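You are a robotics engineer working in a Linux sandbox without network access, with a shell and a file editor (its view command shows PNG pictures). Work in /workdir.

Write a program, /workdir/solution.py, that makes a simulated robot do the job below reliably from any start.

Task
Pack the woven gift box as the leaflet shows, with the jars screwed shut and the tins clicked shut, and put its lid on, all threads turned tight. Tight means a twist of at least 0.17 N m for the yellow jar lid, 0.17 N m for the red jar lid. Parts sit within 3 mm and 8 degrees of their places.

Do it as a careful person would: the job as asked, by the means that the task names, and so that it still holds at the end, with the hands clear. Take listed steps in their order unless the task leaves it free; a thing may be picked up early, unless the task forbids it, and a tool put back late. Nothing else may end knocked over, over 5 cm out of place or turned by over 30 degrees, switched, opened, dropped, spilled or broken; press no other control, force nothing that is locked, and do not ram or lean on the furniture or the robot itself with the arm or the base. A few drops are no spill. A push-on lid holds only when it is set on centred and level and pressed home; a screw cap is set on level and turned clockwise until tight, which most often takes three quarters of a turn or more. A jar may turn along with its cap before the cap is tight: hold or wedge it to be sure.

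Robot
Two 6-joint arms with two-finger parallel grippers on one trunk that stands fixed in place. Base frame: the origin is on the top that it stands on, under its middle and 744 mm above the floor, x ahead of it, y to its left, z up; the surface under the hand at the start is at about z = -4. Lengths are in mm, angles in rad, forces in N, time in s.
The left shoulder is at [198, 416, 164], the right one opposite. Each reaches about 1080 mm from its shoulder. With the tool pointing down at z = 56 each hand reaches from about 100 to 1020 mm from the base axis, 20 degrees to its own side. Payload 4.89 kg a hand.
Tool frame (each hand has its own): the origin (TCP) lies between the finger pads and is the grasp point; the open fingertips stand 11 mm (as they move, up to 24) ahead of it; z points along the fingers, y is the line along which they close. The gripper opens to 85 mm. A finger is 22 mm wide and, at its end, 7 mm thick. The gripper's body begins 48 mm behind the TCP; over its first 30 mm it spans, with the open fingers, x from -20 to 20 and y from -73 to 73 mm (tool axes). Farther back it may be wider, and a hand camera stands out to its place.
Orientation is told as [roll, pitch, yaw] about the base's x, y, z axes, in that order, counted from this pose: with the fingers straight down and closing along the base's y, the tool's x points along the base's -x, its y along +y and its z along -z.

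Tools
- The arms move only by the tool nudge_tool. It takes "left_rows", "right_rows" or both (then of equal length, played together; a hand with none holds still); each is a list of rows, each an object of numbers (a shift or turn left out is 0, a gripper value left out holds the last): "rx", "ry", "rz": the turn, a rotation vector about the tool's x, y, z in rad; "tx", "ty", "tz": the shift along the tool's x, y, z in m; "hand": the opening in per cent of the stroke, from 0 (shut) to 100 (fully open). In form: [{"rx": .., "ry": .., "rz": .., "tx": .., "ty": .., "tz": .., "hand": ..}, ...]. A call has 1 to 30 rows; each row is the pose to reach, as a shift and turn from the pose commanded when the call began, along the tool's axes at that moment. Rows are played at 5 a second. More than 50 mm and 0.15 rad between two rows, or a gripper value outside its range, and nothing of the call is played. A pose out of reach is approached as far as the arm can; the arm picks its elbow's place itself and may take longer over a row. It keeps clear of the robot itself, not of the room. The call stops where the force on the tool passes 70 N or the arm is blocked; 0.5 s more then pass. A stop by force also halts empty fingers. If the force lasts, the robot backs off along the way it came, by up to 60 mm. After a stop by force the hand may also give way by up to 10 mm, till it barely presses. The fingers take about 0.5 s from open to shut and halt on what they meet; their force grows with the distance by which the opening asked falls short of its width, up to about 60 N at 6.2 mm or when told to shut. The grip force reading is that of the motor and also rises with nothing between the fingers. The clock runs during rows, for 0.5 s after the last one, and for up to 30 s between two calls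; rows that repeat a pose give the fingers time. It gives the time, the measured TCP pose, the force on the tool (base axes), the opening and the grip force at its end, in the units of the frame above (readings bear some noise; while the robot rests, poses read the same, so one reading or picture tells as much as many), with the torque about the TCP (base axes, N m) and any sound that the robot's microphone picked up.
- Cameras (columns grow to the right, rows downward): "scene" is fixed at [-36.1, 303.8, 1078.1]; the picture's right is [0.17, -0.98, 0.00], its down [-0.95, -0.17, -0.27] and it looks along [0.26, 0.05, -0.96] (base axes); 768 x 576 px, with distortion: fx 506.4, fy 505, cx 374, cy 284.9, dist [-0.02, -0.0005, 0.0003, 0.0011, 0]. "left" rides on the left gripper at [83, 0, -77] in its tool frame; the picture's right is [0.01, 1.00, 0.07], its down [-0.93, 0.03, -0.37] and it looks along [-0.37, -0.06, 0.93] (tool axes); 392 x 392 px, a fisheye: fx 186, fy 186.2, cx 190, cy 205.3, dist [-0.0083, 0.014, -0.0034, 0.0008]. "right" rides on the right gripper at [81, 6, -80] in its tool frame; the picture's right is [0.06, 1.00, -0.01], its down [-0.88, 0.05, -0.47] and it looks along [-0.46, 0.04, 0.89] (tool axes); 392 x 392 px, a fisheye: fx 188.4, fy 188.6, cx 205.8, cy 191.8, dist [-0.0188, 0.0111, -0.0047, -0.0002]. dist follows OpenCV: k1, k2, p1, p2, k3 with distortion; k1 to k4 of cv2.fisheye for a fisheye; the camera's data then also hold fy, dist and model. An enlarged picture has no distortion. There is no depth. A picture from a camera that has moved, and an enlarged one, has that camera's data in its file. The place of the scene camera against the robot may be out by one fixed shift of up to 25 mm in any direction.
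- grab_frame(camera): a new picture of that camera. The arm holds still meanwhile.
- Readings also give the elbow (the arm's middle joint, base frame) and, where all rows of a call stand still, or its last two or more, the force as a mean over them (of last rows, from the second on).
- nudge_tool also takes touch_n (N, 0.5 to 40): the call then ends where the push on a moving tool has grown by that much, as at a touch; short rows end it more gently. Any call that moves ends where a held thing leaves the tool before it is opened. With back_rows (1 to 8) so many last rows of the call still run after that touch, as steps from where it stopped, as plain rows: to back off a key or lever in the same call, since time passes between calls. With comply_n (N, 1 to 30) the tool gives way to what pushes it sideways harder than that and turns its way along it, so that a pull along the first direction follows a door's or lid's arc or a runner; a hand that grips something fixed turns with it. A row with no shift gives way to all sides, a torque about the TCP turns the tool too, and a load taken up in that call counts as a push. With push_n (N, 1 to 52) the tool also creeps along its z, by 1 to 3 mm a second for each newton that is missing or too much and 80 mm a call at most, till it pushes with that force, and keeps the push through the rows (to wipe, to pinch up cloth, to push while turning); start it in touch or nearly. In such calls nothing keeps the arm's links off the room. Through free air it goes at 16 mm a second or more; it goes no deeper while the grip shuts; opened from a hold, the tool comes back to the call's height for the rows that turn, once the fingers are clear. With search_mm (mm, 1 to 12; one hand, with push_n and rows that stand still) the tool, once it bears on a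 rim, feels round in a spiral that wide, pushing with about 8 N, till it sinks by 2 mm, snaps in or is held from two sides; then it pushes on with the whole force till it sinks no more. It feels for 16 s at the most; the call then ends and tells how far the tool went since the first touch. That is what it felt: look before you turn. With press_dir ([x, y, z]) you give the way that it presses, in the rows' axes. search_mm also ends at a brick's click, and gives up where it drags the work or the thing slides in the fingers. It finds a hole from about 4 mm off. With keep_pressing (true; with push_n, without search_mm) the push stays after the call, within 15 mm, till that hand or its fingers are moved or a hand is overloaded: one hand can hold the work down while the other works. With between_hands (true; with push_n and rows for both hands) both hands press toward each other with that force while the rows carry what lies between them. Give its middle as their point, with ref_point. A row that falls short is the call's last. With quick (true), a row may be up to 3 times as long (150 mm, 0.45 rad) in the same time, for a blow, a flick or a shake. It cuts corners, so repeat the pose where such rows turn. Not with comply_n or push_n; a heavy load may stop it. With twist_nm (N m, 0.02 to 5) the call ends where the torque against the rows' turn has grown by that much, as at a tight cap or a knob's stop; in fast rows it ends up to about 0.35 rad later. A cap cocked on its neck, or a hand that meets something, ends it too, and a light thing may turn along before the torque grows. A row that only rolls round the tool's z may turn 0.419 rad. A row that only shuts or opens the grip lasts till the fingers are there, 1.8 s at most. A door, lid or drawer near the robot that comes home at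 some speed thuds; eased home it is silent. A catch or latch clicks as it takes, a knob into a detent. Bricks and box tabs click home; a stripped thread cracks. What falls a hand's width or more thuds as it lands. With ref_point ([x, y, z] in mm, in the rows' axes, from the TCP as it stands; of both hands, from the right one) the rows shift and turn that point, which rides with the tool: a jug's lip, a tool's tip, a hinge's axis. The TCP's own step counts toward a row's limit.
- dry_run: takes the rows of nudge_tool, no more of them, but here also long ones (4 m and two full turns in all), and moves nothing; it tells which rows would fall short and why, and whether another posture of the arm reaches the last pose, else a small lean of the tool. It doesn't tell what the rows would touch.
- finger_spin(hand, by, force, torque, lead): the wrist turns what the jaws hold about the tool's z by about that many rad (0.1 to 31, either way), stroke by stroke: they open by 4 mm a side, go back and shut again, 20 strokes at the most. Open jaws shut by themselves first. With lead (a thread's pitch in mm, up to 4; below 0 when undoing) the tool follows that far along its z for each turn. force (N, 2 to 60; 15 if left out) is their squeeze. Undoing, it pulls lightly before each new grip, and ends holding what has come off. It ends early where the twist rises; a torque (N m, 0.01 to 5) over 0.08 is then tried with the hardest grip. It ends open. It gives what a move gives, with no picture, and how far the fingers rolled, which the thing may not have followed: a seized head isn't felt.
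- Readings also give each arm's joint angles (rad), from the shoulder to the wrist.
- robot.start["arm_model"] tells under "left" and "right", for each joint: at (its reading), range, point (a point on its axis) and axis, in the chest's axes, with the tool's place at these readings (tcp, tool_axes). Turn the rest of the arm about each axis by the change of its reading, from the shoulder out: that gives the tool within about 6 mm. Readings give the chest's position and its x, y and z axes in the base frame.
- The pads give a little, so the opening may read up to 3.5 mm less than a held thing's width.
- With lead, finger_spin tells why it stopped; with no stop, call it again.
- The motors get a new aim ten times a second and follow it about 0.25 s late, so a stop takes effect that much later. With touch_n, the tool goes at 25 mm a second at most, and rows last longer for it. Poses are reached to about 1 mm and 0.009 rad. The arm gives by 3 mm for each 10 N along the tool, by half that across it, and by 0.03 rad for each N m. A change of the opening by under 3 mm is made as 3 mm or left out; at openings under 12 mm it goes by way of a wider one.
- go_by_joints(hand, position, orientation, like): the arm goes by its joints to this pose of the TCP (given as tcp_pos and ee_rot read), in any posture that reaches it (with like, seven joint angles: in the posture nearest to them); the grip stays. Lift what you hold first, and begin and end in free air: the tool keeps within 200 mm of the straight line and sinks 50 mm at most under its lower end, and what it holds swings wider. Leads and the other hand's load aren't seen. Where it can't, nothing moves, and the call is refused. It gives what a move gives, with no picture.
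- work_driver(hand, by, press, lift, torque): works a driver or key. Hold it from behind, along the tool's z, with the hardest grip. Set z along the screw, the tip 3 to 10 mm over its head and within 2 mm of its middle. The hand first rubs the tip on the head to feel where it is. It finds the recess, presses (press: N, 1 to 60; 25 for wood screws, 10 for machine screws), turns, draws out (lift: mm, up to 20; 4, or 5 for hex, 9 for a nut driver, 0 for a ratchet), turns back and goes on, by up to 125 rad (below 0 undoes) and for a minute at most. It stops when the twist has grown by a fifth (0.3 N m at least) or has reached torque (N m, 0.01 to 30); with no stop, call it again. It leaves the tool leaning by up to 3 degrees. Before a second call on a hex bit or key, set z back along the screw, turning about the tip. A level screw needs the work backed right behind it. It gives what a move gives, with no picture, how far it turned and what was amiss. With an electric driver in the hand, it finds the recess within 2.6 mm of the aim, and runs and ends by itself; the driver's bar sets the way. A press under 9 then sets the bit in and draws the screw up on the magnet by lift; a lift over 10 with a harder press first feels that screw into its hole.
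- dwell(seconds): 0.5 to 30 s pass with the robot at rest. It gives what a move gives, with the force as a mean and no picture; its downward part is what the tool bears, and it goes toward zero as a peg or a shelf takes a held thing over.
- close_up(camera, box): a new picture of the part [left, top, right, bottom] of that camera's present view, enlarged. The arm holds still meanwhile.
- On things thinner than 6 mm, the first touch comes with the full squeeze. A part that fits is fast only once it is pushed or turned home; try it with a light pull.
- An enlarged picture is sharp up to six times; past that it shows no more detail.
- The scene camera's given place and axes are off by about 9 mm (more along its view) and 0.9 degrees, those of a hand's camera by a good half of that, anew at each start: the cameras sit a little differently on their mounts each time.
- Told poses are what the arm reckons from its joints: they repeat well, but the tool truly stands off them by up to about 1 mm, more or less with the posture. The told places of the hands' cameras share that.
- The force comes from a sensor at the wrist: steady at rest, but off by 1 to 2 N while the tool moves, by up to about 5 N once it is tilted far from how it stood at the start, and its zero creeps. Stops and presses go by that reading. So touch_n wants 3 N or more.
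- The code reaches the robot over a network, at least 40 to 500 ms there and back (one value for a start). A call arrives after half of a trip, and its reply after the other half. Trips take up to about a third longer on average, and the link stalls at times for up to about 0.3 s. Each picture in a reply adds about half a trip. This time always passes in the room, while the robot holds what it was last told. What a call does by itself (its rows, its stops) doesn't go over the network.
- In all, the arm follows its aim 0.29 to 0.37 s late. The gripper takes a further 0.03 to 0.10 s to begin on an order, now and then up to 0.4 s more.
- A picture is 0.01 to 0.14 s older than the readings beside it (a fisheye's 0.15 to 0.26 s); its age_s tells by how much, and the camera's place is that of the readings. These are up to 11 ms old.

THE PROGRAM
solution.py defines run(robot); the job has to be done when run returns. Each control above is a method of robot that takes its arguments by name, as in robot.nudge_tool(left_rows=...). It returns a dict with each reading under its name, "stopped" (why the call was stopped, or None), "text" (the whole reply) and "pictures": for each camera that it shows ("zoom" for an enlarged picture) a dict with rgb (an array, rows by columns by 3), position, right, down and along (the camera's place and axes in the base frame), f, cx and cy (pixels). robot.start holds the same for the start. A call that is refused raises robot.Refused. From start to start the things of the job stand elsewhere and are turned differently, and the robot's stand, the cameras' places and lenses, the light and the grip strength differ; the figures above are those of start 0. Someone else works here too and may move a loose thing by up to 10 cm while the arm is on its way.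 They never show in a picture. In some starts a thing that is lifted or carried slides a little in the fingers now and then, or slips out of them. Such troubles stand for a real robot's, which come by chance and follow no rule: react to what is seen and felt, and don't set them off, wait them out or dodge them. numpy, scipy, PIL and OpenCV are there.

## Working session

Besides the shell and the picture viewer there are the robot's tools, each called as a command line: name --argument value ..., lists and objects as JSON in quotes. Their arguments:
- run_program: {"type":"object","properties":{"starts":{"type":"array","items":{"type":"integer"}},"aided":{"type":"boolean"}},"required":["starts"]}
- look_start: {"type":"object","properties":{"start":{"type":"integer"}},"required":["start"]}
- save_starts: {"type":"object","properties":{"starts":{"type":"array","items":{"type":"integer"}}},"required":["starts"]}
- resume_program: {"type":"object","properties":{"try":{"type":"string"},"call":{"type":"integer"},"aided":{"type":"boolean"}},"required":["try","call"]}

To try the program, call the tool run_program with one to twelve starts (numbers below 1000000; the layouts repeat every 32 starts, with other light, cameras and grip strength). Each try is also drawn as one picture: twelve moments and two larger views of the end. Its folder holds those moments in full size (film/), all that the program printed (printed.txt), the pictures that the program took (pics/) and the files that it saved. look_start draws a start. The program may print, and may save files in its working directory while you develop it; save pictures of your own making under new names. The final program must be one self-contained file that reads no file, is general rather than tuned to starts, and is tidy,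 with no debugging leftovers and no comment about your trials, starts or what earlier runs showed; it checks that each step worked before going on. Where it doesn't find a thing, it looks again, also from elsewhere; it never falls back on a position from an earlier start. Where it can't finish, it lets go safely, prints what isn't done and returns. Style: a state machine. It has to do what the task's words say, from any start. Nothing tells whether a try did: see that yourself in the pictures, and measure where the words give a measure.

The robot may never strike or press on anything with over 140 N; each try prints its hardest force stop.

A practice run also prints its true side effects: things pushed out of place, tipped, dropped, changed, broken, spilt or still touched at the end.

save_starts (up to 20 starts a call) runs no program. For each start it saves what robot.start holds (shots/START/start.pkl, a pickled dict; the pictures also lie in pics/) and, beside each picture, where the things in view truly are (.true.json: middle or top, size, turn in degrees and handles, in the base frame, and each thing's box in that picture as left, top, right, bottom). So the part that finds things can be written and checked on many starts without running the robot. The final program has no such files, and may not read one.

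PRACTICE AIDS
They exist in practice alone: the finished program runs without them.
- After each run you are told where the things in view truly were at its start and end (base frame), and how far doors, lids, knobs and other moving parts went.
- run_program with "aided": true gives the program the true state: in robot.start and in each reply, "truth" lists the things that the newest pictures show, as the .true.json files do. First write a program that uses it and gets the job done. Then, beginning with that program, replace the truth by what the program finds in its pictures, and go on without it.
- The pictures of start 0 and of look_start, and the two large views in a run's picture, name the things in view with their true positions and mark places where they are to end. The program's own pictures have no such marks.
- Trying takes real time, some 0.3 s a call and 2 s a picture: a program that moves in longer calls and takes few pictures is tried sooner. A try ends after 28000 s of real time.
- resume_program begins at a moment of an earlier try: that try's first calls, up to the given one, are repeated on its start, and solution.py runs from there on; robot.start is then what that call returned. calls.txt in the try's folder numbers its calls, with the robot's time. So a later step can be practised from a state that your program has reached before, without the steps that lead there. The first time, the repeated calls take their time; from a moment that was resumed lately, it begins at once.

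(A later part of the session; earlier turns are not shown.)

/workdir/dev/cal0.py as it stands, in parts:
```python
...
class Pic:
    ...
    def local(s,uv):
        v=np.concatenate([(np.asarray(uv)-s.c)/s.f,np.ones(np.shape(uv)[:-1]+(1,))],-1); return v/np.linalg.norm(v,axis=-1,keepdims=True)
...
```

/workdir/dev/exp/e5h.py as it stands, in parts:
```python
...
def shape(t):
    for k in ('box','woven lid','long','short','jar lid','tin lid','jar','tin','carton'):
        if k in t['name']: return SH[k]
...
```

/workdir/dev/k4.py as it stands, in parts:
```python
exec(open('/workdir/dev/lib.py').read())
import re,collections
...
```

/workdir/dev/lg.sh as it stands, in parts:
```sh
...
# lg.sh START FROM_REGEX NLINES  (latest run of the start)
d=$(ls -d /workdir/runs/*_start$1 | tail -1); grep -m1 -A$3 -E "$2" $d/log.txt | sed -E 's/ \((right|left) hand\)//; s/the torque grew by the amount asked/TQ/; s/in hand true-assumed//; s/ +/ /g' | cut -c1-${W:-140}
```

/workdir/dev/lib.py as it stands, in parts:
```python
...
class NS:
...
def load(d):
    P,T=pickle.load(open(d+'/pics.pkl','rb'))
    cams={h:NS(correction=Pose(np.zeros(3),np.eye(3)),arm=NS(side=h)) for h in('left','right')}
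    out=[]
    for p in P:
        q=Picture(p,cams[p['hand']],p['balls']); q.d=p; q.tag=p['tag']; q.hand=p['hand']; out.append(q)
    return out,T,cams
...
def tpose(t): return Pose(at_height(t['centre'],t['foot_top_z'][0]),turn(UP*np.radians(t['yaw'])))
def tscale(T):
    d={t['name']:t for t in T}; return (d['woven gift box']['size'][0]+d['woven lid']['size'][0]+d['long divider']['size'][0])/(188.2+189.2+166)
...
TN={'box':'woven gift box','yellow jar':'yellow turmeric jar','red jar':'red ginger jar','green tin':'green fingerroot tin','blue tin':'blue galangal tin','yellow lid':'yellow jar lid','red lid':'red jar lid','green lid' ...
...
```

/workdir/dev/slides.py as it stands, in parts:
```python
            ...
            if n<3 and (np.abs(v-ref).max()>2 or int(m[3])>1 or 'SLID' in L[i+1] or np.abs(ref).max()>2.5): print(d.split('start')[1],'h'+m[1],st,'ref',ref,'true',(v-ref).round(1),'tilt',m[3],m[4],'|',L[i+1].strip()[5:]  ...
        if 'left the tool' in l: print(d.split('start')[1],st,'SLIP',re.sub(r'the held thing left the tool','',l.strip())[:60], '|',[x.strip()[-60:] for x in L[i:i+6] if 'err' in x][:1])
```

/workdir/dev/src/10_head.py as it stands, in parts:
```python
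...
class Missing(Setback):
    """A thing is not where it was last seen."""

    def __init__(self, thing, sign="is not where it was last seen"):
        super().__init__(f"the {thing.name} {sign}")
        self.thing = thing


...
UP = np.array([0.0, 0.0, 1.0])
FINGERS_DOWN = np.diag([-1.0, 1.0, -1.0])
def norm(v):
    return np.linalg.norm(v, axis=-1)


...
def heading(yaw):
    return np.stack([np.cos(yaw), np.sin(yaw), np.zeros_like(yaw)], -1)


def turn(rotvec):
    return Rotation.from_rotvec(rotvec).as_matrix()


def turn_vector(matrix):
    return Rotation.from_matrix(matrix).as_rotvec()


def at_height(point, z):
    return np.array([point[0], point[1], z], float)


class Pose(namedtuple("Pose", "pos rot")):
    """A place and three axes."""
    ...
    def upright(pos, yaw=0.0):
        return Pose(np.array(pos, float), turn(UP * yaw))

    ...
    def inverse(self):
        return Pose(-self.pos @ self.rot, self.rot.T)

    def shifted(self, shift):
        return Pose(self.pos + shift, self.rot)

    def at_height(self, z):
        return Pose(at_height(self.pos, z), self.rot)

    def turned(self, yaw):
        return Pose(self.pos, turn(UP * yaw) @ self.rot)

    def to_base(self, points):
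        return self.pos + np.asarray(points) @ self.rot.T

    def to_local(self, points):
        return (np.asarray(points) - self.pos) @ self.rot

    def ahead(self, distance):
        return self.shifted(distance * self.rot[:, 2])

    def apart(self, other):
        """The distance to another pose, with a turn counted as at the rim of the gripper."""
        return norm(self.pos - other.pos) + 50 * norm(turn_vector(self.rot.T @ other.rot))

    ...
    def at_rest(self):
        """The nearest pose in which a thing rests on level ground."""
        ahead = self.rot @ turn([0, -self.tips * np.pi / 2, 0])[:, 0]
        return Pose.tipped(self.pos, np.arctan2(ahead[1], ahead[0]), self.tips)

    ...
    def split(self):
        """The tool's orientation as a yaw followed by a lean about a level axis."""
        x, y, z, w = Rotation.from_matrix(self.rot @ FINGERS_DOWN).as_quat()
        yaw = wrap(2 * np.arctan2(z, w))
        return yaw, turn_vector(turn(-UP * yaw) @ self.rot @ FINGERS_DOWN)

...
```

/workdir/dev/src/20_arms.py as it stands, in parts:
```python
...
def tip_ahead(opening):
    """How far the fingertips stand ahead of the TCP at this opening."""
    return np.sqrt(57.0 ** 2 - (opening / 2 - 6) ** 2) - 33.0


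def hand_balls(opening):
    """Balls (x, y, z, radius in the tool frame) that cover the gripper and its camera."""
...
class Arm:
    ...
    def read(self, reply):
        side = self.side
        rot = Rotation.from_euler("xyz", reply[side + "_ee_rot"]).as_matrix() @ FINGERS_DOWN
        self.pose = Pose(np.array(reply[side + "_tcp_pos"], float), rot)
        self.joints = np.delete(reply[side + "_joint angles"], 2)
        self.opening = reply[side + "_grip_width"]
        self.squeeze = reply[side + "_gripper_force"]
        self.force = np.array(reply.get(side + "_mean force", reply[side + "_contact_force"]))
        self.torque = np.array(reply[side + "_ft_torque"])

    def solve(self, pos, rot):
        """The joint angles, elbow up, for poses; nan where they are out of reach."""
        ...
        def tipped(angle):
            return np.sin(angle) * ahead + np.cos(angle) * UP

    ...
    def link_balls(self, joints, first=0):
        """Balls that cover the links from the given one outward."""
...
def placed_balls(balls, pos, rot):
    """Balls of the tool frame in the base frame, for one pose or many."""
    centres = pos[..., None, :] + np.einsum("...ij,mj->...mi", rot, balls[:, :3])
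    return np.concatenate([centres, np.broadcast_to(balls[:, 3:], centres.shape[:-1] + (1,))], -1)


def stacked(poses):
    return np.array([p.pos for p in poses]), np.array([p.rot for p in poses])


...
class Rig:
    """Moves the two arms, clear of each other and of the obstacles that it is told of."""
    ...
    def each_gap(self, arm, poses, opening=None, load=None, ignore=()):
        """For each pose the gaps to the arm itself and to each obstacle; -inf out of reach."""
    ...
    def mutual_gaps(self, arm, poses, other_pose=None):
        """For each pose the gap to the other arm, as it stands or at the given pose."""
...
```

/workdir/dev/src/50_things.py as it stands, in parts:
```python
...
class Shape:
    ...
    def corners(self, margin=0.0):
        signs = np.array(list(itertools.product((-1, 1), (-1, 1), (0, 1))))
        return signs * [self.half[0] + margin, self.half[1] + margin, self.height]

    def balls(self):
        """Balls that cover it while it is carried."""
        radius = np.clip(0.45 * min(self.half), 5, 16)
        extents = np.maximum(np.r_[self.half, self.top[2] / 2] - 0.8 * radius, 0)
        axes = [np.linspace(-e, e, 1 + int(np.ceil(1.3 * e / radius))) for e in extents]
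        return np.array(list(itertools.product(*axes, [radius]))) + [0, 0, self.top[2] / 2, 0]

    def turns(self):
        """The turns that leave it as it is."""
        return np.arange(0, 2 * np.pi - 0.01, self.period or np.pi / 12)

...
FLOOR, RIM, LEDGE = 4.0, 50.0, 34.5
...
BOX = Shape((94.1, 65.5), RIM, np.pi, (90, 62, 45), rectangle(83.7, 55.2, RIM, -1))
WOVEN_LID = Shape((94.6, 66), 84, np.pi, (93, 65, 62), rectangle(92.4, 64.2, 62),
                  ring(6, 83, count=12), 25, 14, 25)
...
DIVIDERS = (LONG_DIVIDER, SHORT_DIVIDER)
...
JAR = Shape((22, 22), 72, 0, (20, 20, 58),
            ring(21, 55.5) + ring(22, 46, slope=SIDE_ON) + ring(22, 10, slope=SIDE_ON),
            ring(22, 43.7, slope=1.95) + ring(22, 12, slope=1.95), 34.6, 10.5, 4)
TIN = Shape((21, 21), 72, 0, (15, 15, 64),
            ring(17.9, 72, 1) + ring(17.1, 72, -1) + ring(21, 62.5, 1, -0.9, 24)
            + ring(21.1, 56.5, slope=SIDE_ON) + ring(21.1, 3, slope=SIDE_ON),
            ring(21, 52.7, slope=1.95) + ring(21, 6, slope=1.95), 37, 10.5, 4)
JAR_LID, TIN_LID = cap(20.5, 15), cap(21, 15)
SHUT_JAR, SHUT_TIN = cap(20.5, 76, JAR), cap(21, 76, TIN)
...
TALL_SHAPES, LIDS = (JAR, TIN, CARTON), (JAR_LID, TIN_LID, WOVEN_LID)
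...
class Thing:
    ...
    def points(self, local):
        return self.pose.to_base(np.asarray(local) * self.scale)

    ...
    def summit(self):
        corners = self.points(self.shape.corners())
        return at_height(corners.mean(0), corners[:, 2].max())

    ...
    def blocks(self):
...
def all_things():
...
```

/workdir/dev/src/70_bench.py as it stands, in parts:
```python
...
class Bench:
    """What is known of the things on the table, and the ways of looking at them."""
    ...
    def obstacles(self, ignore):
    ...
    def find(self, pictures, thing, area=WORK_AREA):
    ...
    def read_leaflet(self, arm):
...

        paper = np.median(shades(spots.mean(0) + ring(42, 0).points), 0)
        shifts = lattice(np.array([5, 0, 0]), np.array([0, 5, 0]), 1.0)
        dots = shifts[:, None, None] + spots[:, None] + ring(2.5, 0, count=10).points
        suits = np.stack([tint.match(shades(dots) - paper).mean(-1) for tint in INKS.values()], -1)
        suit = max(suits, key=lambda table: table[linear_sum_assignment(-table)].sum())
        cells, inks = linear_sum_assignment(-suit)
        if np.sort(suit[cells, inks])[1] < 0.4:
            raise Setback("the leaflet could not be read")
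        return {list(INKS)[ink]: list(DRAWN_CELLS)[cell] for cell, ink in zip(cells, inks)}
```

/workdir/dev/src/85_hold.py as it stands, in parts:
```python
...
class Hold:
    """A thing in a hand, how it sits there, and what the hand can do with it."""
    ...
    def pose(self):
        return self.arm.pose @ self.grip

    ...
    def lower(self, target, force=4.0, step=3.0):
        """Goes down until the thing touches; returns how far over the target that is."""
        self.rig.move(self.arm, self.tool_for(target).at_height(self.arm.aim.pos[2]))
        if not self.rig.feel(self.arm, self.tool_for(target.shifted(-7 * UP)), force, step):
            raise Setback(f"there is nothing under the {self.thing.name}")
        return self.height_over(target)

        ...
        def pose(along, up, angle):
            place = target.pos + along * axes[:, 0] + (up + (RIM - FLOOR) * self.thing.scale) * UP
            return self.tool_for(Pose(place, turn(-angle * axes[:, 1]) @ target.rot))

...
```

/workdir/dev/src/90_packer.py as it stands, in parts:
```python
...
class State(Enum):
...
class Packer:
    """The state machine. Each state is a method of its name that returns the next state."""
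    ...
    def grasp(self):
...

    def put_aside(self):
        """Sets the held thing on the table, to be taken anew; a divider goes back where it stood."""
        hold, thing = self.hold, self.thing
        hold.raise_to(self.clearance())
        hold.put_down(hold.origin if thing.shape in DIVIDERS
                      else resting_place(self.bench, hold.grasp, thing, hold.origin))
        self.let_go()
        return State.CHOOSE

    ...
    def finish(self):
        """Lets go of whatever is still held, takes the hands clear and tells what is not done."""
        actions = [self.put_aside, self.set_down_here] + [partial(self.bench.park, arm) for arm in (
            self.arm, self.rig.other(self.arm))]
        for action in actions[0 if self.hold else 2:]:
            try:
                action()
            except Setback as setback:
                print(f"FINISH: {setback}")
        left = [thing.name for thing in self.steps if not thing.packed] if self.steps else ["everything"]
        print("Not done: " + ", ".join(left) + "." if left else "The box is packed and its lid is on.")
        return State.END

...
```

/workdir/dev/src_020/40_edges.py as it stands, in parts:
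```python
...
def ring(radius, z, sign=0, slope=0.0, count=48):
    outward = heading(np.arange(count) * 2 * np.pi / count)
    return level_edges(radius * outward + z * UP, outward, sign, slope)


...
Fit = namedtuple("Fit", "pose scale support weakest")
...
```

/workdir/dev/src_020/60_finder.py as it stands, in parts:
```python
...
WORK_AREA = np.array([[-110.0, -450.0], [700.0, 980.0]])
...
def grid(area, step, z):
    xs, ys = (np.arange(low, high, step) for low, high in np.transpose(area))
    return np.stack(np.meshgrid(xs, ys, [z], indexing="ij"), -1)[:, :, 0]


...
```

```bash
cd /workdir && sed -n 1,125p dev/src/30_camera.py; cat dev/src/40_edges.py; sed -n 362,375p <(cat dev/src/10_head.py dev/src/20_arms.py)
```

```text
# ---------------------------------------------------------------- cameras

class Picture:
    """A picture of a hand's camera, with its lens and its place."""

    def __init__(self, data, camera, robot_balls):
        self.rgb = np.asarray(data["rgb"])
        self.camera = camera
        self.focal = np.array([data["f"], data.get("fy", data["f"])])
        self.centre = np.array([data["cx"], data["cy"]]) - 0.4
        self.fisheye = np.asarray(data["dist"]) if data.get("model") == "fisheye" else None
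        axes = np.array([data["right"], data["down"], data["along"]]).T
        self.told = Pose(np.array(data["position"], float), Rotation.from_matrix(axes).as_matrix())
        self.robot_balls = robot_balls
        self.cast = np.zeros(3, np.float32)

    @property
    def pose(self):
        fix = self.camera.correction
        return Pose(self.told.to_base(fix.pos), self.told.rot @ fix.rot)

    def bent(self, angle):
        return angle * np.polyval(np.r_[self.fisheye[::-1], 1], angle ** 2)

    def project_local(self, local):
        if self.fisheye is None:
            flat = local[..., :2] / np.maximum(local[..., 2:], 1e-3)
        else:
            angle = np.minimum(np.arctan2(norm(local[..., :2]), local[..., 2]), 1.5)
            flat = unit(local[..., :2]) * self.bent(angle)[..., None]
        return flat * self.focal + self.centre

    def project(self, points):
        return self.project_local(self.pose.to_local(points))

    def directions(self, pixels):
        """The rays through pixels, in the camera's axes."""
        flat = (pixels - self.centre) / self.focal
        if self.fisheye is None:
            return unit(np.concatenate([flat, np.ones_like(flat[..., :1])], -1))
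        angles = np.linspace(0, 1.5, 300)
        angle = np.interp(norm(flat), self.bent(angles), angles)[..., None]
        return np.concatenate([unit(flat) * np.sin(angle), np.cos(angle)], -1)

    @cached_property
    def shades(self):
        """Brightness and two colour axes, as logarithms, so that steps don't depend on the light."""
        axes = np.array([[1, 1, 1], [2.4, -2.4, 0], [1.2, 1.2, -2.4]], np.float32) / 3
        return np.log(self.rgb.astype(np.float32) + 20) @ axes.T

    @cached_property
    def free(self):
        """The pixels that show the room, not the robot, what it holds or the lens's rim."""
        height, width = self.rgb.shape[:2]
        rays = self.directions(np.stack(np.meshgrid(np.arange(1.5, width, 4),
                                                    np.arange(1.5, height, 4)), -1))
        centres = self.pose.to_local(self.robot_balls[:, :3])
        sines = (self.robot_balls[:, 3] + 2) / norm(centres)
        outside = sines < 0.75
        hidden = (rays @ unit(centres[outside]).T > np.sqrt(1 - sines[outside] ** 2)).any(-1)
        if self.fisheye is not None:
            hidden |= rays[..., 2] < np.cos(1.02)
        return cv2.resize((~hidden).astype(np.float32), (width, height))

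    @staticmethod
    def pick(image, pixels):
        """The image's values at these pixels; zero outside it."""
        flat = np.clip(pixels, -9, 9000).reshape(-1, pixels.shape[-2], 2).astype(np.float32)
        values = cv2.remap(image, flat, None, cv2.INTER_LINEAR)
        return values.reshape(pixels.shape[:-1] + image.shape[2:])

    def shows(self, pixels):
        return self.pick(self.free, pixels) > 0.99


class Camera:
    """The camera on one hand, and the error of its told place."""

    def __init__(self, rig, arm):
        self.rig, self.arm = rig, arm
        self.correction = Pose(np.zeros(3), np.eye(3))
        self.lens = self.frame()
        self.mount = Pose(arm.pose.to_local(self.lens.told.pos), arm.pose.rot.T @ self.lens.told.rot)

    def picture(self, data, of_load=False):
        arm, other = self.arm, self.rig.other(self.arm)
        trunk = np.linspace(np.c_[TRUNK[0], TRUNK[2]], np.c_[TRUNK[1], TRUNK[2]], 30).reshape(-1, 4)
        return Picture(data, self, np.vstack([
            placed_balls(hand_balls(arm.opening), *arm.pose),
            placed_balls(NO_LOAD if of_load else arm.load, *arm.pose),
            placed_balls(hand_balls(other.opening), *other.pose),
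            arm.link_balls(arm.joints)[:sum(LINK_BALLS[:3])], other.link_balls(other.joints), trunk]))

    def frame(self):
        return self.picture(self.rig.call("grab_frame", camera=self.arm.side)["pictures"][self.arm.side])

    def zoom(self, points, of_load=False):
        """An enlarged picture that holds these points."""
        told = self.mount.to_local(self.arm.pose.to_local(points))
        local = self.correction.to_local(told)
        flat = local[:, :2] / np.maximum(local[:, 2:], 1.0)
        middle, half = (flat.max(0) + flat.min(0)) / 2, np.ptp(flat, axis=0).max() / 2
        corners = np.clip(middle + half * np.array([[-1, -1], [-1, 1], [1, -1], [1, 1]]), -1.6, 1.6)
        pixels = np.sort(self.lens.project_local(np.c_[corners, np.ones(4)]), axis=0)
        box = np.clip(np.r_[np.floor(pixels[1]), np.ceil(pixels[2])], 0, self.lens.rgb.shape[0])
        reply = self.rig.call("close_up", camera=self.arm.side, box=box.astype(int).tolist())
        return self.picture(reply["pictures"]["zoom"], of_load)

    def above(self, place, yaw, lean=0.0):
        """The tool's pose that brings the camera to this place."""
        pose = Pose.down(place, yaw, lean)
        return pose.shifted(-pose.rot @ self.mount.to_base(self.correction.pos))

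    def viewpoint(self, subject, place, yaw):
        """The easiest pose from which the camera sees subject, near this place and tool yaw."""
        shifts = [np.zeros(3)] + [r * heading(a) for r in (35, 70, 120) for a in np.arange(8) * np.pi / 4]
        options = sorted(((0.012 * norm(shift) + 0.005 * rise + 0.3 * abs(spin) + abs(lean),
                           tuple(place + shift + rise * UP), yaw + spin, lean)
                          for shift in shifts for rise in (0, 50, 110)
                          for spin in np.arange(-7, 9) * np.pi / 8 for lean in (0, 0.35, -0.35)))
        best = (np.inf, None)
        for first in range(0, len(options), 150):
            part = options[first:first + 150]
            if part[0][0] >= best[0]:
                break
# ---------------------------------------------------------------- fitting edge models

class Edges(namedtuple("Edges", "points along outward facing sign")):
    """Points on a thing's edges, each seen only from the side that it faces.

    sign: 1 brighter inside, -1 darker inside, 0 any change.
    """

    def __add__(self, other):
        return Edges(*(np.concatenate(pair) for pair in zip(self, other)))

    def placed(self, pose, scale):
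        return Edges(pose.to_base(self.points * scale), self.along @ pose.rot.T,
                     self.outward @ pose.rot.T, self.facing @ pose.rot.T, self.sign)


def level_edges(points, outward, sign, slope):
    """Level edges that face up, or outward by slope."""
    return Edges(points, np.cross(UP, outward), outward,
                 np.cos(slope) * UP + np.sin(slope) * outward, np.full(len(points), sign))


def ring(radius, z, sign=0, slope=0.0, count=48):
    outward = heading(np.arange(count) * 2 * np.pi / count)
    return level_edges(radius * outward + z * UP, outward, sign, slope)


def sides(axis, offset, span, z, sign=0, slope=0.0, count=14):
    """Two facing straight edges at plus and minus offset on a level axis."""
    outward = np.repeat([np.eye(3)[axis], -np.eye(3)[axis]], count, axis=0)
    spread = np.tile(np.linspace(-span, span, count), 2)[:, None]
    return level_edges(offset * outward + spread * np.cross(UP, outward) + z * UP, outward, sign, slope)


def rectangle(half_x, half_y, z, sign=0, slope=0.0, count=14):
    return (sides(0, half_x, 0.88 * half_y, z, sign, slope, count)
            + sides(1, half_y, 0.88 * half_x, z, sign, slope, round(count * half_x / half_y)))


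def edge_strength(steps, sign):
    """How well changes of shade, taken outward across an edge, suit its sign."""
    return np.where(sign == 0, norm(steps), np.maximum(-sign * steps[..., 0], 0))


def in_sight(picture, edges, screens):
    """Which edge points face the camera and lie behind none of these blocks."""
    sight = picture.pose.pos - edges.points
    steps = edges.points + np.arange(3.0, 100, 5)[:, None, None] * unit(sight)
    balls = np.concatenate([steps, np.ones_like(steps[..., :1])], -1)
    return np.all([(sight * edges.facing).sum(-1) > 0]
                  + [block.gaps(balls).min(0) > 0 for block in screens], 0)


def in_picture(picture, edges):
    """The edges' pixels, their outward normals there, and the pixels to a millimetre."""
    pixels = picture.project(edges.points)
    along = unit(picture.project(edges.points + 0.1 * edges.along) - pixels)
    normals = along[:, ::-1] * [1, -1]
    outward = picture.project(edges.points + 0.1 * edges.outward) - pixels
    normals *= np.sign((normals * outward).sum(-1, keepdims=True))
    local = picture.pose.to_local(edges.points.mean(0))
    return pixels, normals, picture.focal[0] / (local[2] if picture.fisheye is None else norm(local))


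def search_edges(pictures, edges, pose, scale, shifts, spins, blur=0.6, screens=()):
    """Of all these shifts and turns of a pose, the one at which the edges show best."""
    scores = np.zeros((len(spins), len(shifts)))
    for picture in pictures:
        width = max(1.0, blur * in_picture(picture, edges.placed(pose, scale))[2])
        image = cv2.GaussianBlur(picture.shades, (0, 0), width)
        for i, spin in enumerate(spins):
            placed = edges.placed(Pose(pose.pos, turn(spin) @ pose.rot), scale)
            across = width * in_picture(picture, placed)[1]
            pixels = picture.project(placed.points + shifts[:, None])
            strength = edge_strength(picture.pick(image, pixels + across)
                                     - picture.pick(image, pixels - across), edges.sign)
            shown = (picture.shows(pixels + across) & picture.shows(pixels - across)
                     & in_sight(picture, placed, screens))
            scores[i] += np.where(shown, strength / (strength + 0.15), 0.15).mean(1)
    spin, shift = np.unravel_index(scores.argmax(), scores.shape)
    return Pose(pose.pos + shifts[shift], turn(spins[spin]) @ pose.rot)


def lattice(first, second, step):
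    """Shifts that span plus and minus two vectors."""
    a, b = (np.linspace(-1, 1, 2 * int(np.ceil(norm(v) / step)) + 1)[:, None] * v for v in (first, second))
    return (a[:, None] + b).reshape(-1, 3)


def nearest_edges(picture, placed, reach, screens):
    """Looks across each model edge for the picture's: its pixel, normal, and whether shown and found."""
    pixels, normals, density = in_picture(picture, placed)
    image = cv2.GaussianBlur(picture.shades, (0, 0), 0.8)
    span = max(reach * density, 2.0)
    offsets = np.arange(-np.ceil(span) - 1.5, np.ceil(span) + 1.75, 0.5)
    line = pixels[:, None] + offsets[:, None] * normals[:, None]
    sideways = (normals[:, ::-1] * [1, -1])[:, None]
    profile = np.mean([picture.pick(image, line + k * sideways) for k in (-1.5, 0, 1.5)], 0)
    strength = edge_strength(profile[:, 4:] - profile[:, :-4], placed.sign[:, None])
    before, middle, after = strength[:, :-2], strength[:, 1:-1], strength[:, 2:]
    offsets = offsets[3:-3]
    rating = middle * (middle >= before) * (middle >= after) * np.exp(-(offsets / span) ** 2)
    best = np.arange(len(pixels)), rating.argmax(1)
    bow = np.minimum(before[best] - 2 * middle[best] + after[best], -1e-6)
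    offset = offsets[best[1]] + np.clip(0.25 * (before[best] - after[best]) / bow, -0.5, 0.5)
    shown = picture.shows(line).all(1) & in_sight(picture, placed, screens)
    return pixels + offset[:, None] * normals, normals / density, shown, shown & (rating[best] > 0.025)


Fit = namedtuple("Fit", "pose scale support weakest")


def fit_edges(pictures, edges, pose, scale, freedoms, reaches=(1.5, 0.8, 0.6), slack=0.3, screens=()):
    """Settles a model onto the pictures' edges.

    Each row of freedoms is a likely change: a shift, a turn and a change of scale.
    """
    freedoms = np.asarray(freedoms, float)
    amounts = np.zeros(len(freedoms))

    def changed(amounts):
        change = amounts @ freedoms
        return Pose(pose.pos + change[:3], turn(change[3:6]) @ pose.rot), scale + change[6]

    def misses(amounts):
        points = edges.placed(*changed(amounts)).points
        parts = [((picture.project(points) - pixels) * normals).sum(-1)[found]
                 for picture, (pixels, normals, _, found) in zip(pictures, matches)]
        return np.concatenate(parts + [0.5 * slack * amounts])

    for reach in reaches:
        placed = edges.placed(*changed(amounts))
        matches = [nearest_edges(picture, placed, reach, screens) for picture in pictures]
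        result = least_squares(misses, amounts, loss="cauchy", f_scale=slack * reach / reaches[-1],
                               max_nfev=12)
        amounts = result.x
    close = np.split(np.abs(result.fun) < 1.5 * slack, np.cumsum([match[3].sum() for match in matches]))
    close, shown = np.array([(part.sum(), match[2].sum()) for part, match in zip(close, matches)]).T
    return Fit(*changed(amounts), close.sum() / (shown.sum() + 1), ((close + 2) / (shown + 3)).min())


def freedoms(shift=(0, 0, 0), spin=(0, 0, 0), scale=0.0, axes=np.eye(3)):
    """Rows for fit_edges: likely shifts along and turns about the given axes."""
    rows = np.zeros((7, 7))
    rows[:3, :3], rows[3:6, 3:6], rows[6, 6] = (axes * shift).T, (axes * spin).T, scale
    return rows[rows.any(1)]



class Rig:
    """Moves the two arms, clear of each other and of the obstacles that it is told of."""

    def __init__(self, robot):
        self.robot = robot
        self.arms = [Arm(side, robot.start) for side in ("left", "right")]
        self.obstacles = lambda ignore: []
        self.sounds = []

    def other(self, arm):
        return self.arms[arm is self.arms[0]]

    def call(self, control, **arguments):
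```

```bash
cd /workdir && cat dev/lib.py; sed -n 1,30p dev/g1.py; cat dev/build.sh
```

```text
import glob,pickle,sys,json,time
sys.path.insert(0,'/workdir/dev')
for _f in sorted(glob.glob('/workdir/dev/src/*.py')): exec(compile(open(_f).read(),_f,'exec'))
np.set_printoptions(linewidth=200,suppress=True,precision=2)
class NS:
    def __init__(s,**k): s.__dict__.update(k)
def load(d):
    P,T=pickle.load(open(d+'/pics.pkl','rb'))
    cams={h:NS(correction=Pose(np.zeros(3),np.eye(3)),arm=NS(side=h)) for h in('left','right')}
    out=[]
    for p in P:
        q=Picture(p,cams[p['hand']],p['balls']); q.d=p; q.tag=p['tag']; q.hand=p['hand']; out.append(q)
    return out,T,cams
def sheet(ims,cols,name='/workdir/v/a.png',w=None,labels=None):
    o=[]
    for i,im in enumerate(ims):
        im=np.clip(im,0,255).astype('uint8')
        if im.ndim==2: im=np.dstack([im]*3)
        if w: im=cv2.resize(im,(w,int(w*im.shape[0]/im.shape[1])),interpolation=cv2.INTER_AREA if w<im.shape[1] else cv2.INTER_CUBIC)
        im=np.ascontiguousarray(im[:,:,::-1])
        if labels: cv2.putText(im,str(labels[i]),(3,12),0,.42,(0,255,255),1)
        o.append(im)
    H=max(i.shape[0] for i in o);W=max(i.shape[1] for i in o)
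    o=[np.pad(i,((0,H-i.shape[0]),(0,W-i.shape[1]),(0,0))) for i in o]
    while len(o)%cols: o.append(o[0]*0)
    cv2.imwrite(name,np.vstack([np.hstack(o[i:i+cols]) for i in range(0,len(o),cols)]))
def corr(c): return np.r_[c.correction.pos,turn_vector(c.correction.rot)*1000]
def draw(p,placed,im=None,k=1,col=(0,255,0)):
    im=cv2.resize(p.rgb,None,fx=k,fy=k,interpolation=cv2.INTER_CUBIC) if im is None else im
    for uv in (p.project(placed.points)+.5)*k-.5: cv2.circle(im,tuple(np.round(np.clip(uv,-99,9999)*16).astype(int).tolist()),12,col,-1,cv2.LINE_AA,4)
    return im
def tpose(t): return Pose(at_height(t['centre'],t['foot_top_z'][0]),turn(UP*np.radians(t['yaw'])))
def tscale(T):
    d={t['name']:t for t in T}; return (d['woven gift box']['size'][0]+d['woven lid']['size'][0]+d['long divider']['size'][0])/(188.2+189.2+166)
def rundir(s):
    return sorted(d for d in glob.glob(f'/workdir/runs/*_start{s}') if glob.glob(d+'/meta.pkl'))[-1] if isinstance(s,int) else s
def load2(d,tags=None):
    d=rundir(d); M,T=pickle.load(open(d+'/meta.pkl','rb'))
    F=sorted((f for f in glob.glob(d+'/pics/*.png') if not f.split('/')[-1].startswith('000_')),key=lambda f:int(f.split('/')[-1].split('_')[0]))
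    assert len(F)==len(M),(len(F),len(M))
    cams={h:NS(correction=Pose(np.zeros(3),np.eye(3)),arm=NS(side=h)) for h in('left','right')}
    out=[]
    for i,(f,p) in enumerate(zip(F,M)):
        cams[p['hand']].correction=Pose(*p['fix'])
        if tags and not p['tag'].startswith(tags): continue
        q=Picture(dict(p,rgb=cv2.imread(f)[:,:,::-1].copy()),cams[p['hand']],p['balls']); q.d=p; q.tag=p['tag']; q.hand=p['hand']; q.index=i; out.append(q)
    return out,T,cams
TN={'box':'woven gift box','yellow jar':'yellow turmeric jar','red jar':'red ginger jar','green tin':'green fingerroot tin','blue tin':'blue galangal tin','yellow lid':'yellow jar lid','red lid':'red jar lid','green lid':'green tin lid','blue lid':'blue tin lid','purple carton':'purple tea carton','white carton':'white tea carton','divider holder':'short divider 1'}

class Loader(pickle.Unpickler):
    def persistent_load(self,p): return globals()[p[1]] if p[0]=='g' else None
def state(s,k=0):
    p=Loader(open(rundir(s)+'/state%d.pkl'%k,'rb')).load(); p.rig.obstacles=p.bench.obstacles; return p
def first_truth(d):
    M,_=pickle.load(open(rundir(d)+'/meta.pkl','rb')); N={}
    for m in M[:45]:
        sh=[t for t in m['truth'] if t['name']=='short divider']
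        for t in m['truth']: N.setdefault(t['name'],t)
        if len(sh)==2: N.setdefault('first short divider',sh[0]); N.setdefault('second short divider',sh[1])
    return N,tscale(list(N.values()))
def hsl(c):
    c=np.median(c,0) if c.ndim>1 else c; return '%4.0f %.2f %5.2f'%(np.degrees(np.arctan2(c[2],c[1])),norm(c[1:]),c[0])
def meas(s):
    d=rundir(s); P,T,cams=load2(d); M=pickle.load(open(d+'/meas.pkl','rb')); return {p.index:p for p in P},M
exec(open('dev/lib.py').read())
from layouts import things
class Fake:
    class Refused(Exception): pass
    def __init__(s,n): s.start=pickle.load(open(f'shots/{n}/start.pkl','rb'))
    def grab_frame(s,camera): return {'pictures':s.start['pictures']}
def bench_of(n):
    rig=Rig(Fake(n)); b=Bench(rig); T=things(n); N={t['name']:t for t in T}; sc=tscale(T); sh=[t for t in T if t['name']=='short divider']
    N['first short divider'],N['second short divider']=sh
    for a in rig.arms: a.pose=a.aim=rig.parks(a)[0]; a.joints=a.solve(*a.pose)
    for k,t in b.things.items():
        if k in('leaflet','divider holder'): continue
        t.pose=tpose(N[TN.get(k,k)]); t.scale=sc
    b.table=b.box.pose.pos[2]; b.box.pose=b.box.pose.turned(np.pi*(b.box.pose.rot[1,0]>0))
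    L=[t for t in T if t['name']=='leaflet' and abs(t['centre'][1]-b.box.pose.pos[1])<350]
    if L:
        l=L[0]; k=l['size'][0]/420; p=tpose(l); b.leaflet.pose=Pose(p.to_base([101*k,-74*k,0]),p.rot); b.leaflet.scale=k
    else: b.leaflet.pose=Pose.upright([570,b.box.pose.pos[1]-40,b.table],-np.pi/2)
    cells={'yellow':(-1,-1),'red':(1,-1),'green':(-1,1),'blue':(1,1),'purple':(0,-1),'white':(0,1)}
    return rig,b,plan_steps(b.things,cells)
if __name__=='__main__':
  for n in range(32):
    rig,b,steps=bench_of(n); b.calibrated=[rig.arms[0]]; o=[]; t0=time.time()
    for t in steps:
        c,g=direct_grasp(b,t)
        if g is None:
            op=[x for a in rig.arms for x in itertools.islice(grasps(b,a,t,LEANS),1)]
            o.append((t.name,t.pose.pos[:2].astype(int).tolist(),'RELAY',[(g.arm.side,round(float(c),1),g.lean) for c,g in op]))
        else:
            if g.arm not in b.calibrated or c>2.5 and 'carton' not in t.name or g.gap<10 or g.depth<t.shape.depth: o.append((t.name,g.arm.side,round(float(c),1),g.gap,g.depth))
#!/bin/bash
# build.sh [extra files...] -> solution.py
cd /workdir; cat dev/src/*.py "$@" > solution.py; python3 -m py_compile solution.py && wc -l solution.py
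```

```bash
cd /workdir && cat > dev/sim.py <<'E'
"""kinematic stand-in: python3 dev/sim.py SEEDS [trouble] [exp files]   (seed%32 = layout)"""
import os; os.environ['OMP_NUM_THREADS']=os.environ['OPENBLAS_NUM_THREADS']='1'
exec(open('/workdir/dev/lib.py').read())
import io,contextlib,traceback
from layouts import things as layout
WRIST_GIVE=0.0
class Sim:
    class Refused(Exception): pass
    def __init__(s,seed,trouble):
        global S; S=s; n=seed%32; s.rng=np.random.default_rng(seed); s.trouble=trouble; s.clock=0; s.calls=0; s.notes=[]
        s.start=pickle.load(open(f'/workdir/shots/{n}/start.pkl','rb')); s.start.pop('truth',None)
        s.rig=Rig(s); T=layout(n); N={t['name']:t for t in T}; sc=tscale(T)
        N['first short divider'],N['second short divider']=sh=[t for t in T if t['name']=='short divider']
        s.W=W=all_things()
        for k,t in W.items():
            if k not in('leaflet','divider holder'): t.pose=tpose(N[k] if k in N else N[TN[k]])
            t.scale=sc
        s.table=W['box'].pose.pos[2]; L=[t for t in T if t['name']=='leaflet' and abs(t['centre'][1]-W['box'].pose.pos[1])<350]
        if L: l=L[0]; k=l['size'][0]/420; p=tpose(l); W['leaflet'].pose=Pose(p.to_base([101*k,-74*k,0]),p.rot); W['leaflet'].scale=k
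        else: W['leaflet'].pose=Pose.upright([570,W['box'].pose.pos[1]-40,s.table],-np.pi/2)
        W['divider holder'].pose=min((tpose(t) for t in sh),key=lambda p:norm(p.pos-W['long divider'].pose.pos)).at_height(s.table)
        s.held={a:None for a in s.rig.arms}; s.target=None; s.refuse=s.rng.uniform(-3,17); s.hits={}
        s.bench=NS(leaflet=W['leaflet'],table=s.table,standing=lambda ig:[t for t in W.values() if t not in ig])
        s.rig.obstacles=lambda ig:Bench.obstacles(s.bench,ig)
    def note(s,m): s.notes.append(m); print('   SIM',m)
    def reply(s,**k):
        r=dict(stopped=None,clock=round(s.clock)); s.calls+=1; s.clock+=0.8
        if s.calls>4000: raise RuntimeError('too many calls')
        for a in s.rig.arms:
            for key,v in dict(tcp_pos=a.pose.pos,ee_rot=Rotation.from_matrix(a.pose.rot@FINGERS_DOWN).as_euler('xyz'),grip_width=a.opening,gripper_force=30*bool(s.held[a]),contact_force=a.force,ft_torque=np.zeros(3)).items(): r[a.side+'_'+key]=v
            r[a.side+'_joint angles']=np.insert(a.joints,2,0)
        return dict(r,**k)
    def grab_frame(s,camera): return {'pictures':s.start['pictures']}
    def close_up(s,camera,box):
        if min(box[2]-box[0],box[3]-box[1])<8: raise s.Refused('box')
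        return {'pictures':{'zoom':s.start['pictures'][camera]}}
    def go_by_joints(s,hand,position,orientation,like):
        a=s.rig.arms[hand=='right']; a.aim=a.pose=Pose(np.array(position),Rotation.from_euler('xyz',orientation).as_matrix()@FINGERS_DOWN); a.joints=a.solve(*a.pose); return s.reply()
    def low(s,t):
        if t.shape.period: return t.points(t.shape.corners())[:,2].min()
        return t.points(np.vstack([ring(t.shape.half[0],z).points for z in(0,t.shape.height)]))[:,2].min()
    def inbox(s,t): return (np.abs(s.W['box'].pose.to_local(t.pose.pos)[:2])<[85,55]).all()
    def vessel(s,t): return next((v for v in s.W.values() if v.shape in(JAR,TIN) and norm((v.pose.pos-t.pose.pos)[:2])<4),None) if t.shape in(JAR_LID,TIN_LID) else None
    def support(s,t):
        if s.vessel(t): return s.vessel(t).pose.pos[2]+61*t.scale
        return s.table+t.scale*((LEDGE if t.shape is WOVEN_LID else FLOOR) if s.inbox(t) else 5*(t.shape in DIVIDERS))
    def scatter(s,t,tips,lo,hi):
        for _ in range(200):
            a=s.rng.uniform(0,7); pos=at_height(t.pose.pos+s.rng.uniform(lo,hi)*heading(a),s.table+t.scale*(0,t.shape.half[0],t.shape.height)[tips])
            g=replace(t,pose=Pose.tipped(pos,s.rng.uniform(0,7) if tips else t.pose.bearing,tips)); balls=placed_balls(t.shape.balls()*t.scale,*g.pose)
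            if all(b.gaps(balls).min()>(0 if tips else 12) for b in s.rig.obstacles([t])[1:]) and norm(pos[:2])>130 and all(norm((pos-x.base)[:2])>150 for x in s.rig.arms): t.pose=g.pose; return
    def nudge_tool(s,left_rows=None,right_rows=None,touch_n=None,push_n=None,twist_nm=None):
        a=s.rig.arms[right_rows is not None]; rows=left_rows or right_rows; start=a.aim; last=start; stop=None; heard=None
        P=[Pose(start.to_base([1000*r[k] for k in('tx','ty','tz')]),start.rot@turn([r[k] for k in('rx','ry','rz')])) for r in rows]
        assert 1<=len(rows)<=30
        for p in P:
            if norm(p.pos-last.pos)>50 or norm(turn_vector(last.rot.T@p.rot))>0.15: raise s.Refused('step too long')
            last=p
        gaps=np.minimum(s.rig.each_gap(a,P,ignore=list(s.W.values()))[:,1:3].min(1),s.rig.mutual_gaps(a,P)); g0=min(s.rig.each_gap(a,[a.pose],ignore=list(s.W.values()))[0,1:3].min(),s.rig.mutual_gaps(a,[a.pose])[0]); done=[]
        for p,r,g in zip(P,rows,gaps):
            if g<min(s.refuse,g0-0.5): a.aim=a.pose; s.note('refused'); break
            a.aim=p; a.pose=p; a.force=np.zeros(3); h=s.held[a]; depth=0
            if 'hand' in r:
                w=r['hand']*.85
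                if h and w>a.opening+2:
                    t=h[0]; s.held[a]=h=None; fall=s.low(t)-s.support(t); off=t.pose.apart(t.pose.at_rest()) if t.shape.period else 50*norm(t.pose.rot[:,2]-t.pose.at_rest().rot[:,2])
                    if fall>4 or off>6: s.note('DROPPED %s %.0f mm, askew %.2f'%(t.name,fall,off/50))
                    t.pose=t.pose.at_rest(); t.pose=t.pose.shifted((s.support(t)-s.low(t))*UP); v=s.vessel(t)
                    if v: v.shape=SHUT_JAR if v.shape is JAR else SHUT_TIN; t.pose=t.pose.shifted([5000,0,0])
                if not h:
                    if s.target and w<s.target[1]<=a.opening and s.target[0].blocks[-1].gaps(np.c_[p.to_base([[x,0,tip_ahead(w)-2] for x in(-9,0,9)]),np.zeros(3)]).min()<1:
                        s.held[a]=h=[s.target[0],p.inverse()@s.target[0].pose,s.target[0].pose,s.rng.random()<s.trouble]; w=s.target[1]
                    a.opening=w
            if h:
                t=h[0]; t.pose=p@h[1]; depth=s.support(t)-s.low(t)
                if h[3] and t.pose.pos[2]>h[2].pos[2]+15:
                    s.held[a]=None; t.pose=h[2]; a.opening-=3; stop='the held thing left the tool'
                    if not s.inbox(t) and t.shape.half[0]<30: s.scatter(t,int(s.rng.random()<.7)*(2 if t.shape in LIDS else 1),10,90)
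                    s.note('slip %s tips %d'%(t.name,t.pose.tips)); break
            else:
                for v in s.W.values():
                    if v.shape in(SHUT_JAR,SHUT_TIN) and norm((v.pose.pos-p.pos)[:2])<5 and a.opening<v.width-5: depth=v.summit[2]+tip_ahead(a.opening)-p.pos[2]
            if depth>0 or push_n: a.pose=p.shifted(depth*UP); a.force=UP*depth/0.3
            if push_n: a.force=UP*push_n; a.aim=a.pose.ahead(0.4*push_n); heard='snap' if push_n>30 else None
            done.append(a.pose); s.clock+=0.2
            if touch_n and a.force[2]>touch_n: stop='touch'; a.aim=a.pose; a.force=0*UP; break
            if a.force[2]>70: stop='force'; a.aim=a.pose; a.force=0*UP; s.note('FORCE STOP'); break
            if twist_nm and push_n>30 and len(done)>3: stop='the torque grew'; a.aim=a.pose; a.force=0*UP; break
        a.joints=a.solve(*a.pose); assert not np.isnan(a.joints[0])
        if done:
            pos,rot=stacked(done); h=s.held[a]; balls=np.concatenate([placed_balls(hand_balls(a.opening),pos,rot),a.link_balls(a.solve(pos,rot),2)],1)
            for t in s.W.values():
                if s.target and t is s.target[0] or t.shape in(SHUT_JAR,SHUT_TIN) and norm((t.pose.pos-a.pose.pos)[:2])<5: continue
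                g=min(b.gaps(balls).min() for b in t.blocks) if t.shape is not BOX and not (t.shape in DIVIDERS and s.inbox(t)) else 0
                if h and not s.inbox(h[0]) and h[0].shape not in DIVIDERS: g=min(g,2+min(b.gaps(placed_balls(placed_balls(h[0].shape.balls()*t.scale,*h[1]),pos,rot)).min() for b in t.blocks))
                if g<-2.5: s.hits[t.name+' at '+(s.target[0].name if s.target else '')]=round(g)
            if (balls[...,2]-balls[...,3]).min()<s.table-2: s.hits['table at '+s.target[0].name]=round((balls[...,2]-balls[...,3]).min()-s.table)
        return s.reply(stopped=stop,heard=heard)
def calibrate(*a): pass
_Ground=Ground
class Ground:
    STEP=8.0
    def __init__(s,pictures,z):
        s.points=grid(WORK_AREA,8.0,z); b=np.concatenate([s.points+8*UP,np.ones_like(s.points[...,:1])*10],-1)
        s.bare=np.all([k.gaps(b)>0 for k in S.rig.obstacles([])[1:]]+[norm((s.points-a.base)[...,:2])>100 for a in S.rig.arms]+[norm(s.points[...,:2])>80,s.points[...,0]>0,np.abs(s.points[...,1]-S.W['box'].pose.pos[1]-100)<450],0)
    def balance(s,p): return p
def truth_of(thing):
    t=S.W[thing.name]
    if thing.shape.period and thing.pose and not t.pose.tips: return min((t.pose.turned(a) for a in t.shape.turns()),key=thing.pose.apart)
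    return t.pose
def candidates(self,pictures,thing,area,*a,**k):
    p=truth_of(thing)
    return [(0.5,replace(thing,pose=p,scale=S.W[thing.name].scale))] if ((p.pos[:2]>area[0])&(p.pos[:2]<area[1])).all() else []
Bench.candidates=candidates
def fit_edges(pictures,edges,pose,scale,*a,**k):
    return Fit(truth_of(P.bench.box),S.W['box'].scale,1,1) if edges is BOX.edges else Fit(pose,scale,1,1)
def measure(self,pictures,thing,doubt=10.0):
    p=truth_of(thing)
    if norm(p.pos-thing.pose.pos)>doubt+4 or p.tips!=thing.pose.tips: raise Missing(thing)
    self.note(thing,p if thing.shape.period or p.tips==1 else thing.pose._replace(pos=p.pos)); thing.refuted.clear()
Bench.measure=measure
Hold.seen_shift=lambda self:np.zeros(3)
def slot_in(self,target): return self.lower(target)
Hold.slot_in=slot_in
_rl=Bench.read_leaflet
def read_leaflet(self,arm):
    try: _rl(self,arm)
    except Setback as e:
        if 'could not be read' not in str(e): raise
    c=[(-1,-1),(1,-1),(-1,1),(1,1)]; S.rng.shuffle(c); return dict(zip(('yellow','red','green','blue','purple','white'),c+[(0,-1),(0,1)]))
Bench.read_leaflet=read_leaflet
_take=take
def take(bench,grasp,thing):
    t=S.W[thing.name]; S.target=(t,grasp.width)
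    if S.rng.random()<S.trouble and not S.inbox(t) and t.shape not in DIVIDERS and not t.pose.tips: S.scatter(t,0,40,100); S.note('moved '+t.name)
    if grasp.local.lean>.1: S.notes.append('lean '+t.name)
    return _take(bench,grasp,thing)
_init=Packer.__init__
def init(self,robot):
    global P; P=self; _init(self,robot)
Packer.__init__=init
for _s in State:
    def w(name,f):
        def g(self):
            if name!='choose': print(name,self.thing and self.thing.name,self.arm.side,self.arm.pose.pos.round(),'aside'*bool(self.aside))
            if name=='put_aside': S.notes.append('aside '+self.thing.name)
            return f(self)
        setattr(Packer,name,g)
    if _s is not State.END: w(_s.name.lower(),getattr(Packer,_s.name.lower()))
def one(seed,trouble):
    o=io.StringIO(); t0=time.time(); r=Sim(seed,trouble)
    with contextlib.redirect_stdout(o):
        try: globals().get('main',run)(r)
        except Exception: print('CRASH: '+traceback.format_exc(limit=-2))
    txt=o.getvalue(); os.makedirs('/tmp/sim',exist_ok=True); open(f'/tmp/sim/{seed}.txt','w').write(txt)
    sb=Counter(l[:70] for l in txt.split('\n') if l.split(':')[0].isupper() and ':' in l and 'SIM' not in l and 'last seen' not in l and 'slipped' not in l)
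    bad='packed and' not in txt or r.hits or sb or any(n[0].isupper() for n in r.notes)
    print(seed,'OK' if 'packed and' in txt else 'FAIL',round(r.clock),'cpu',round(time.time()-t0),*((dict(Counter(r.notes)),r.hits or '',dict(sb) or '',txt[txt.find('CRASH'):] if 'CRASH' in txt else '') if bad or os.environ.get('V') else ()),flush=True,end='\n' if bad or os.environ.get('V') else ' | ')
if __name__=='__main__':
    for f in sys.argv[3:]: exec(open(f).read())
    from multiprocessing import Pool
    with Pool(2,maxtasksperchild=1) as pool: pool.starmap(one,[(s,float(sys.argv[2])) for s in eval(sys.argv[1])],1)
E
V=1 timeout 500 python3 dev/sim.py "[1,10]" 0
```

```text
1 OK 966 cpu 15 {'lean green tin': 1, 'aside green tin': 1}   
10 OK 974 cpu 16 {'lean yellow jar': 1, 'aside yellow jar': 1, 'refused': 1} {'yellow jar at yellow lid': -3, 'red jar at red lid': -3} {'GRASP: the left arm fell short of [260. 791. 330.] (the rows fell shor': 1} 
```

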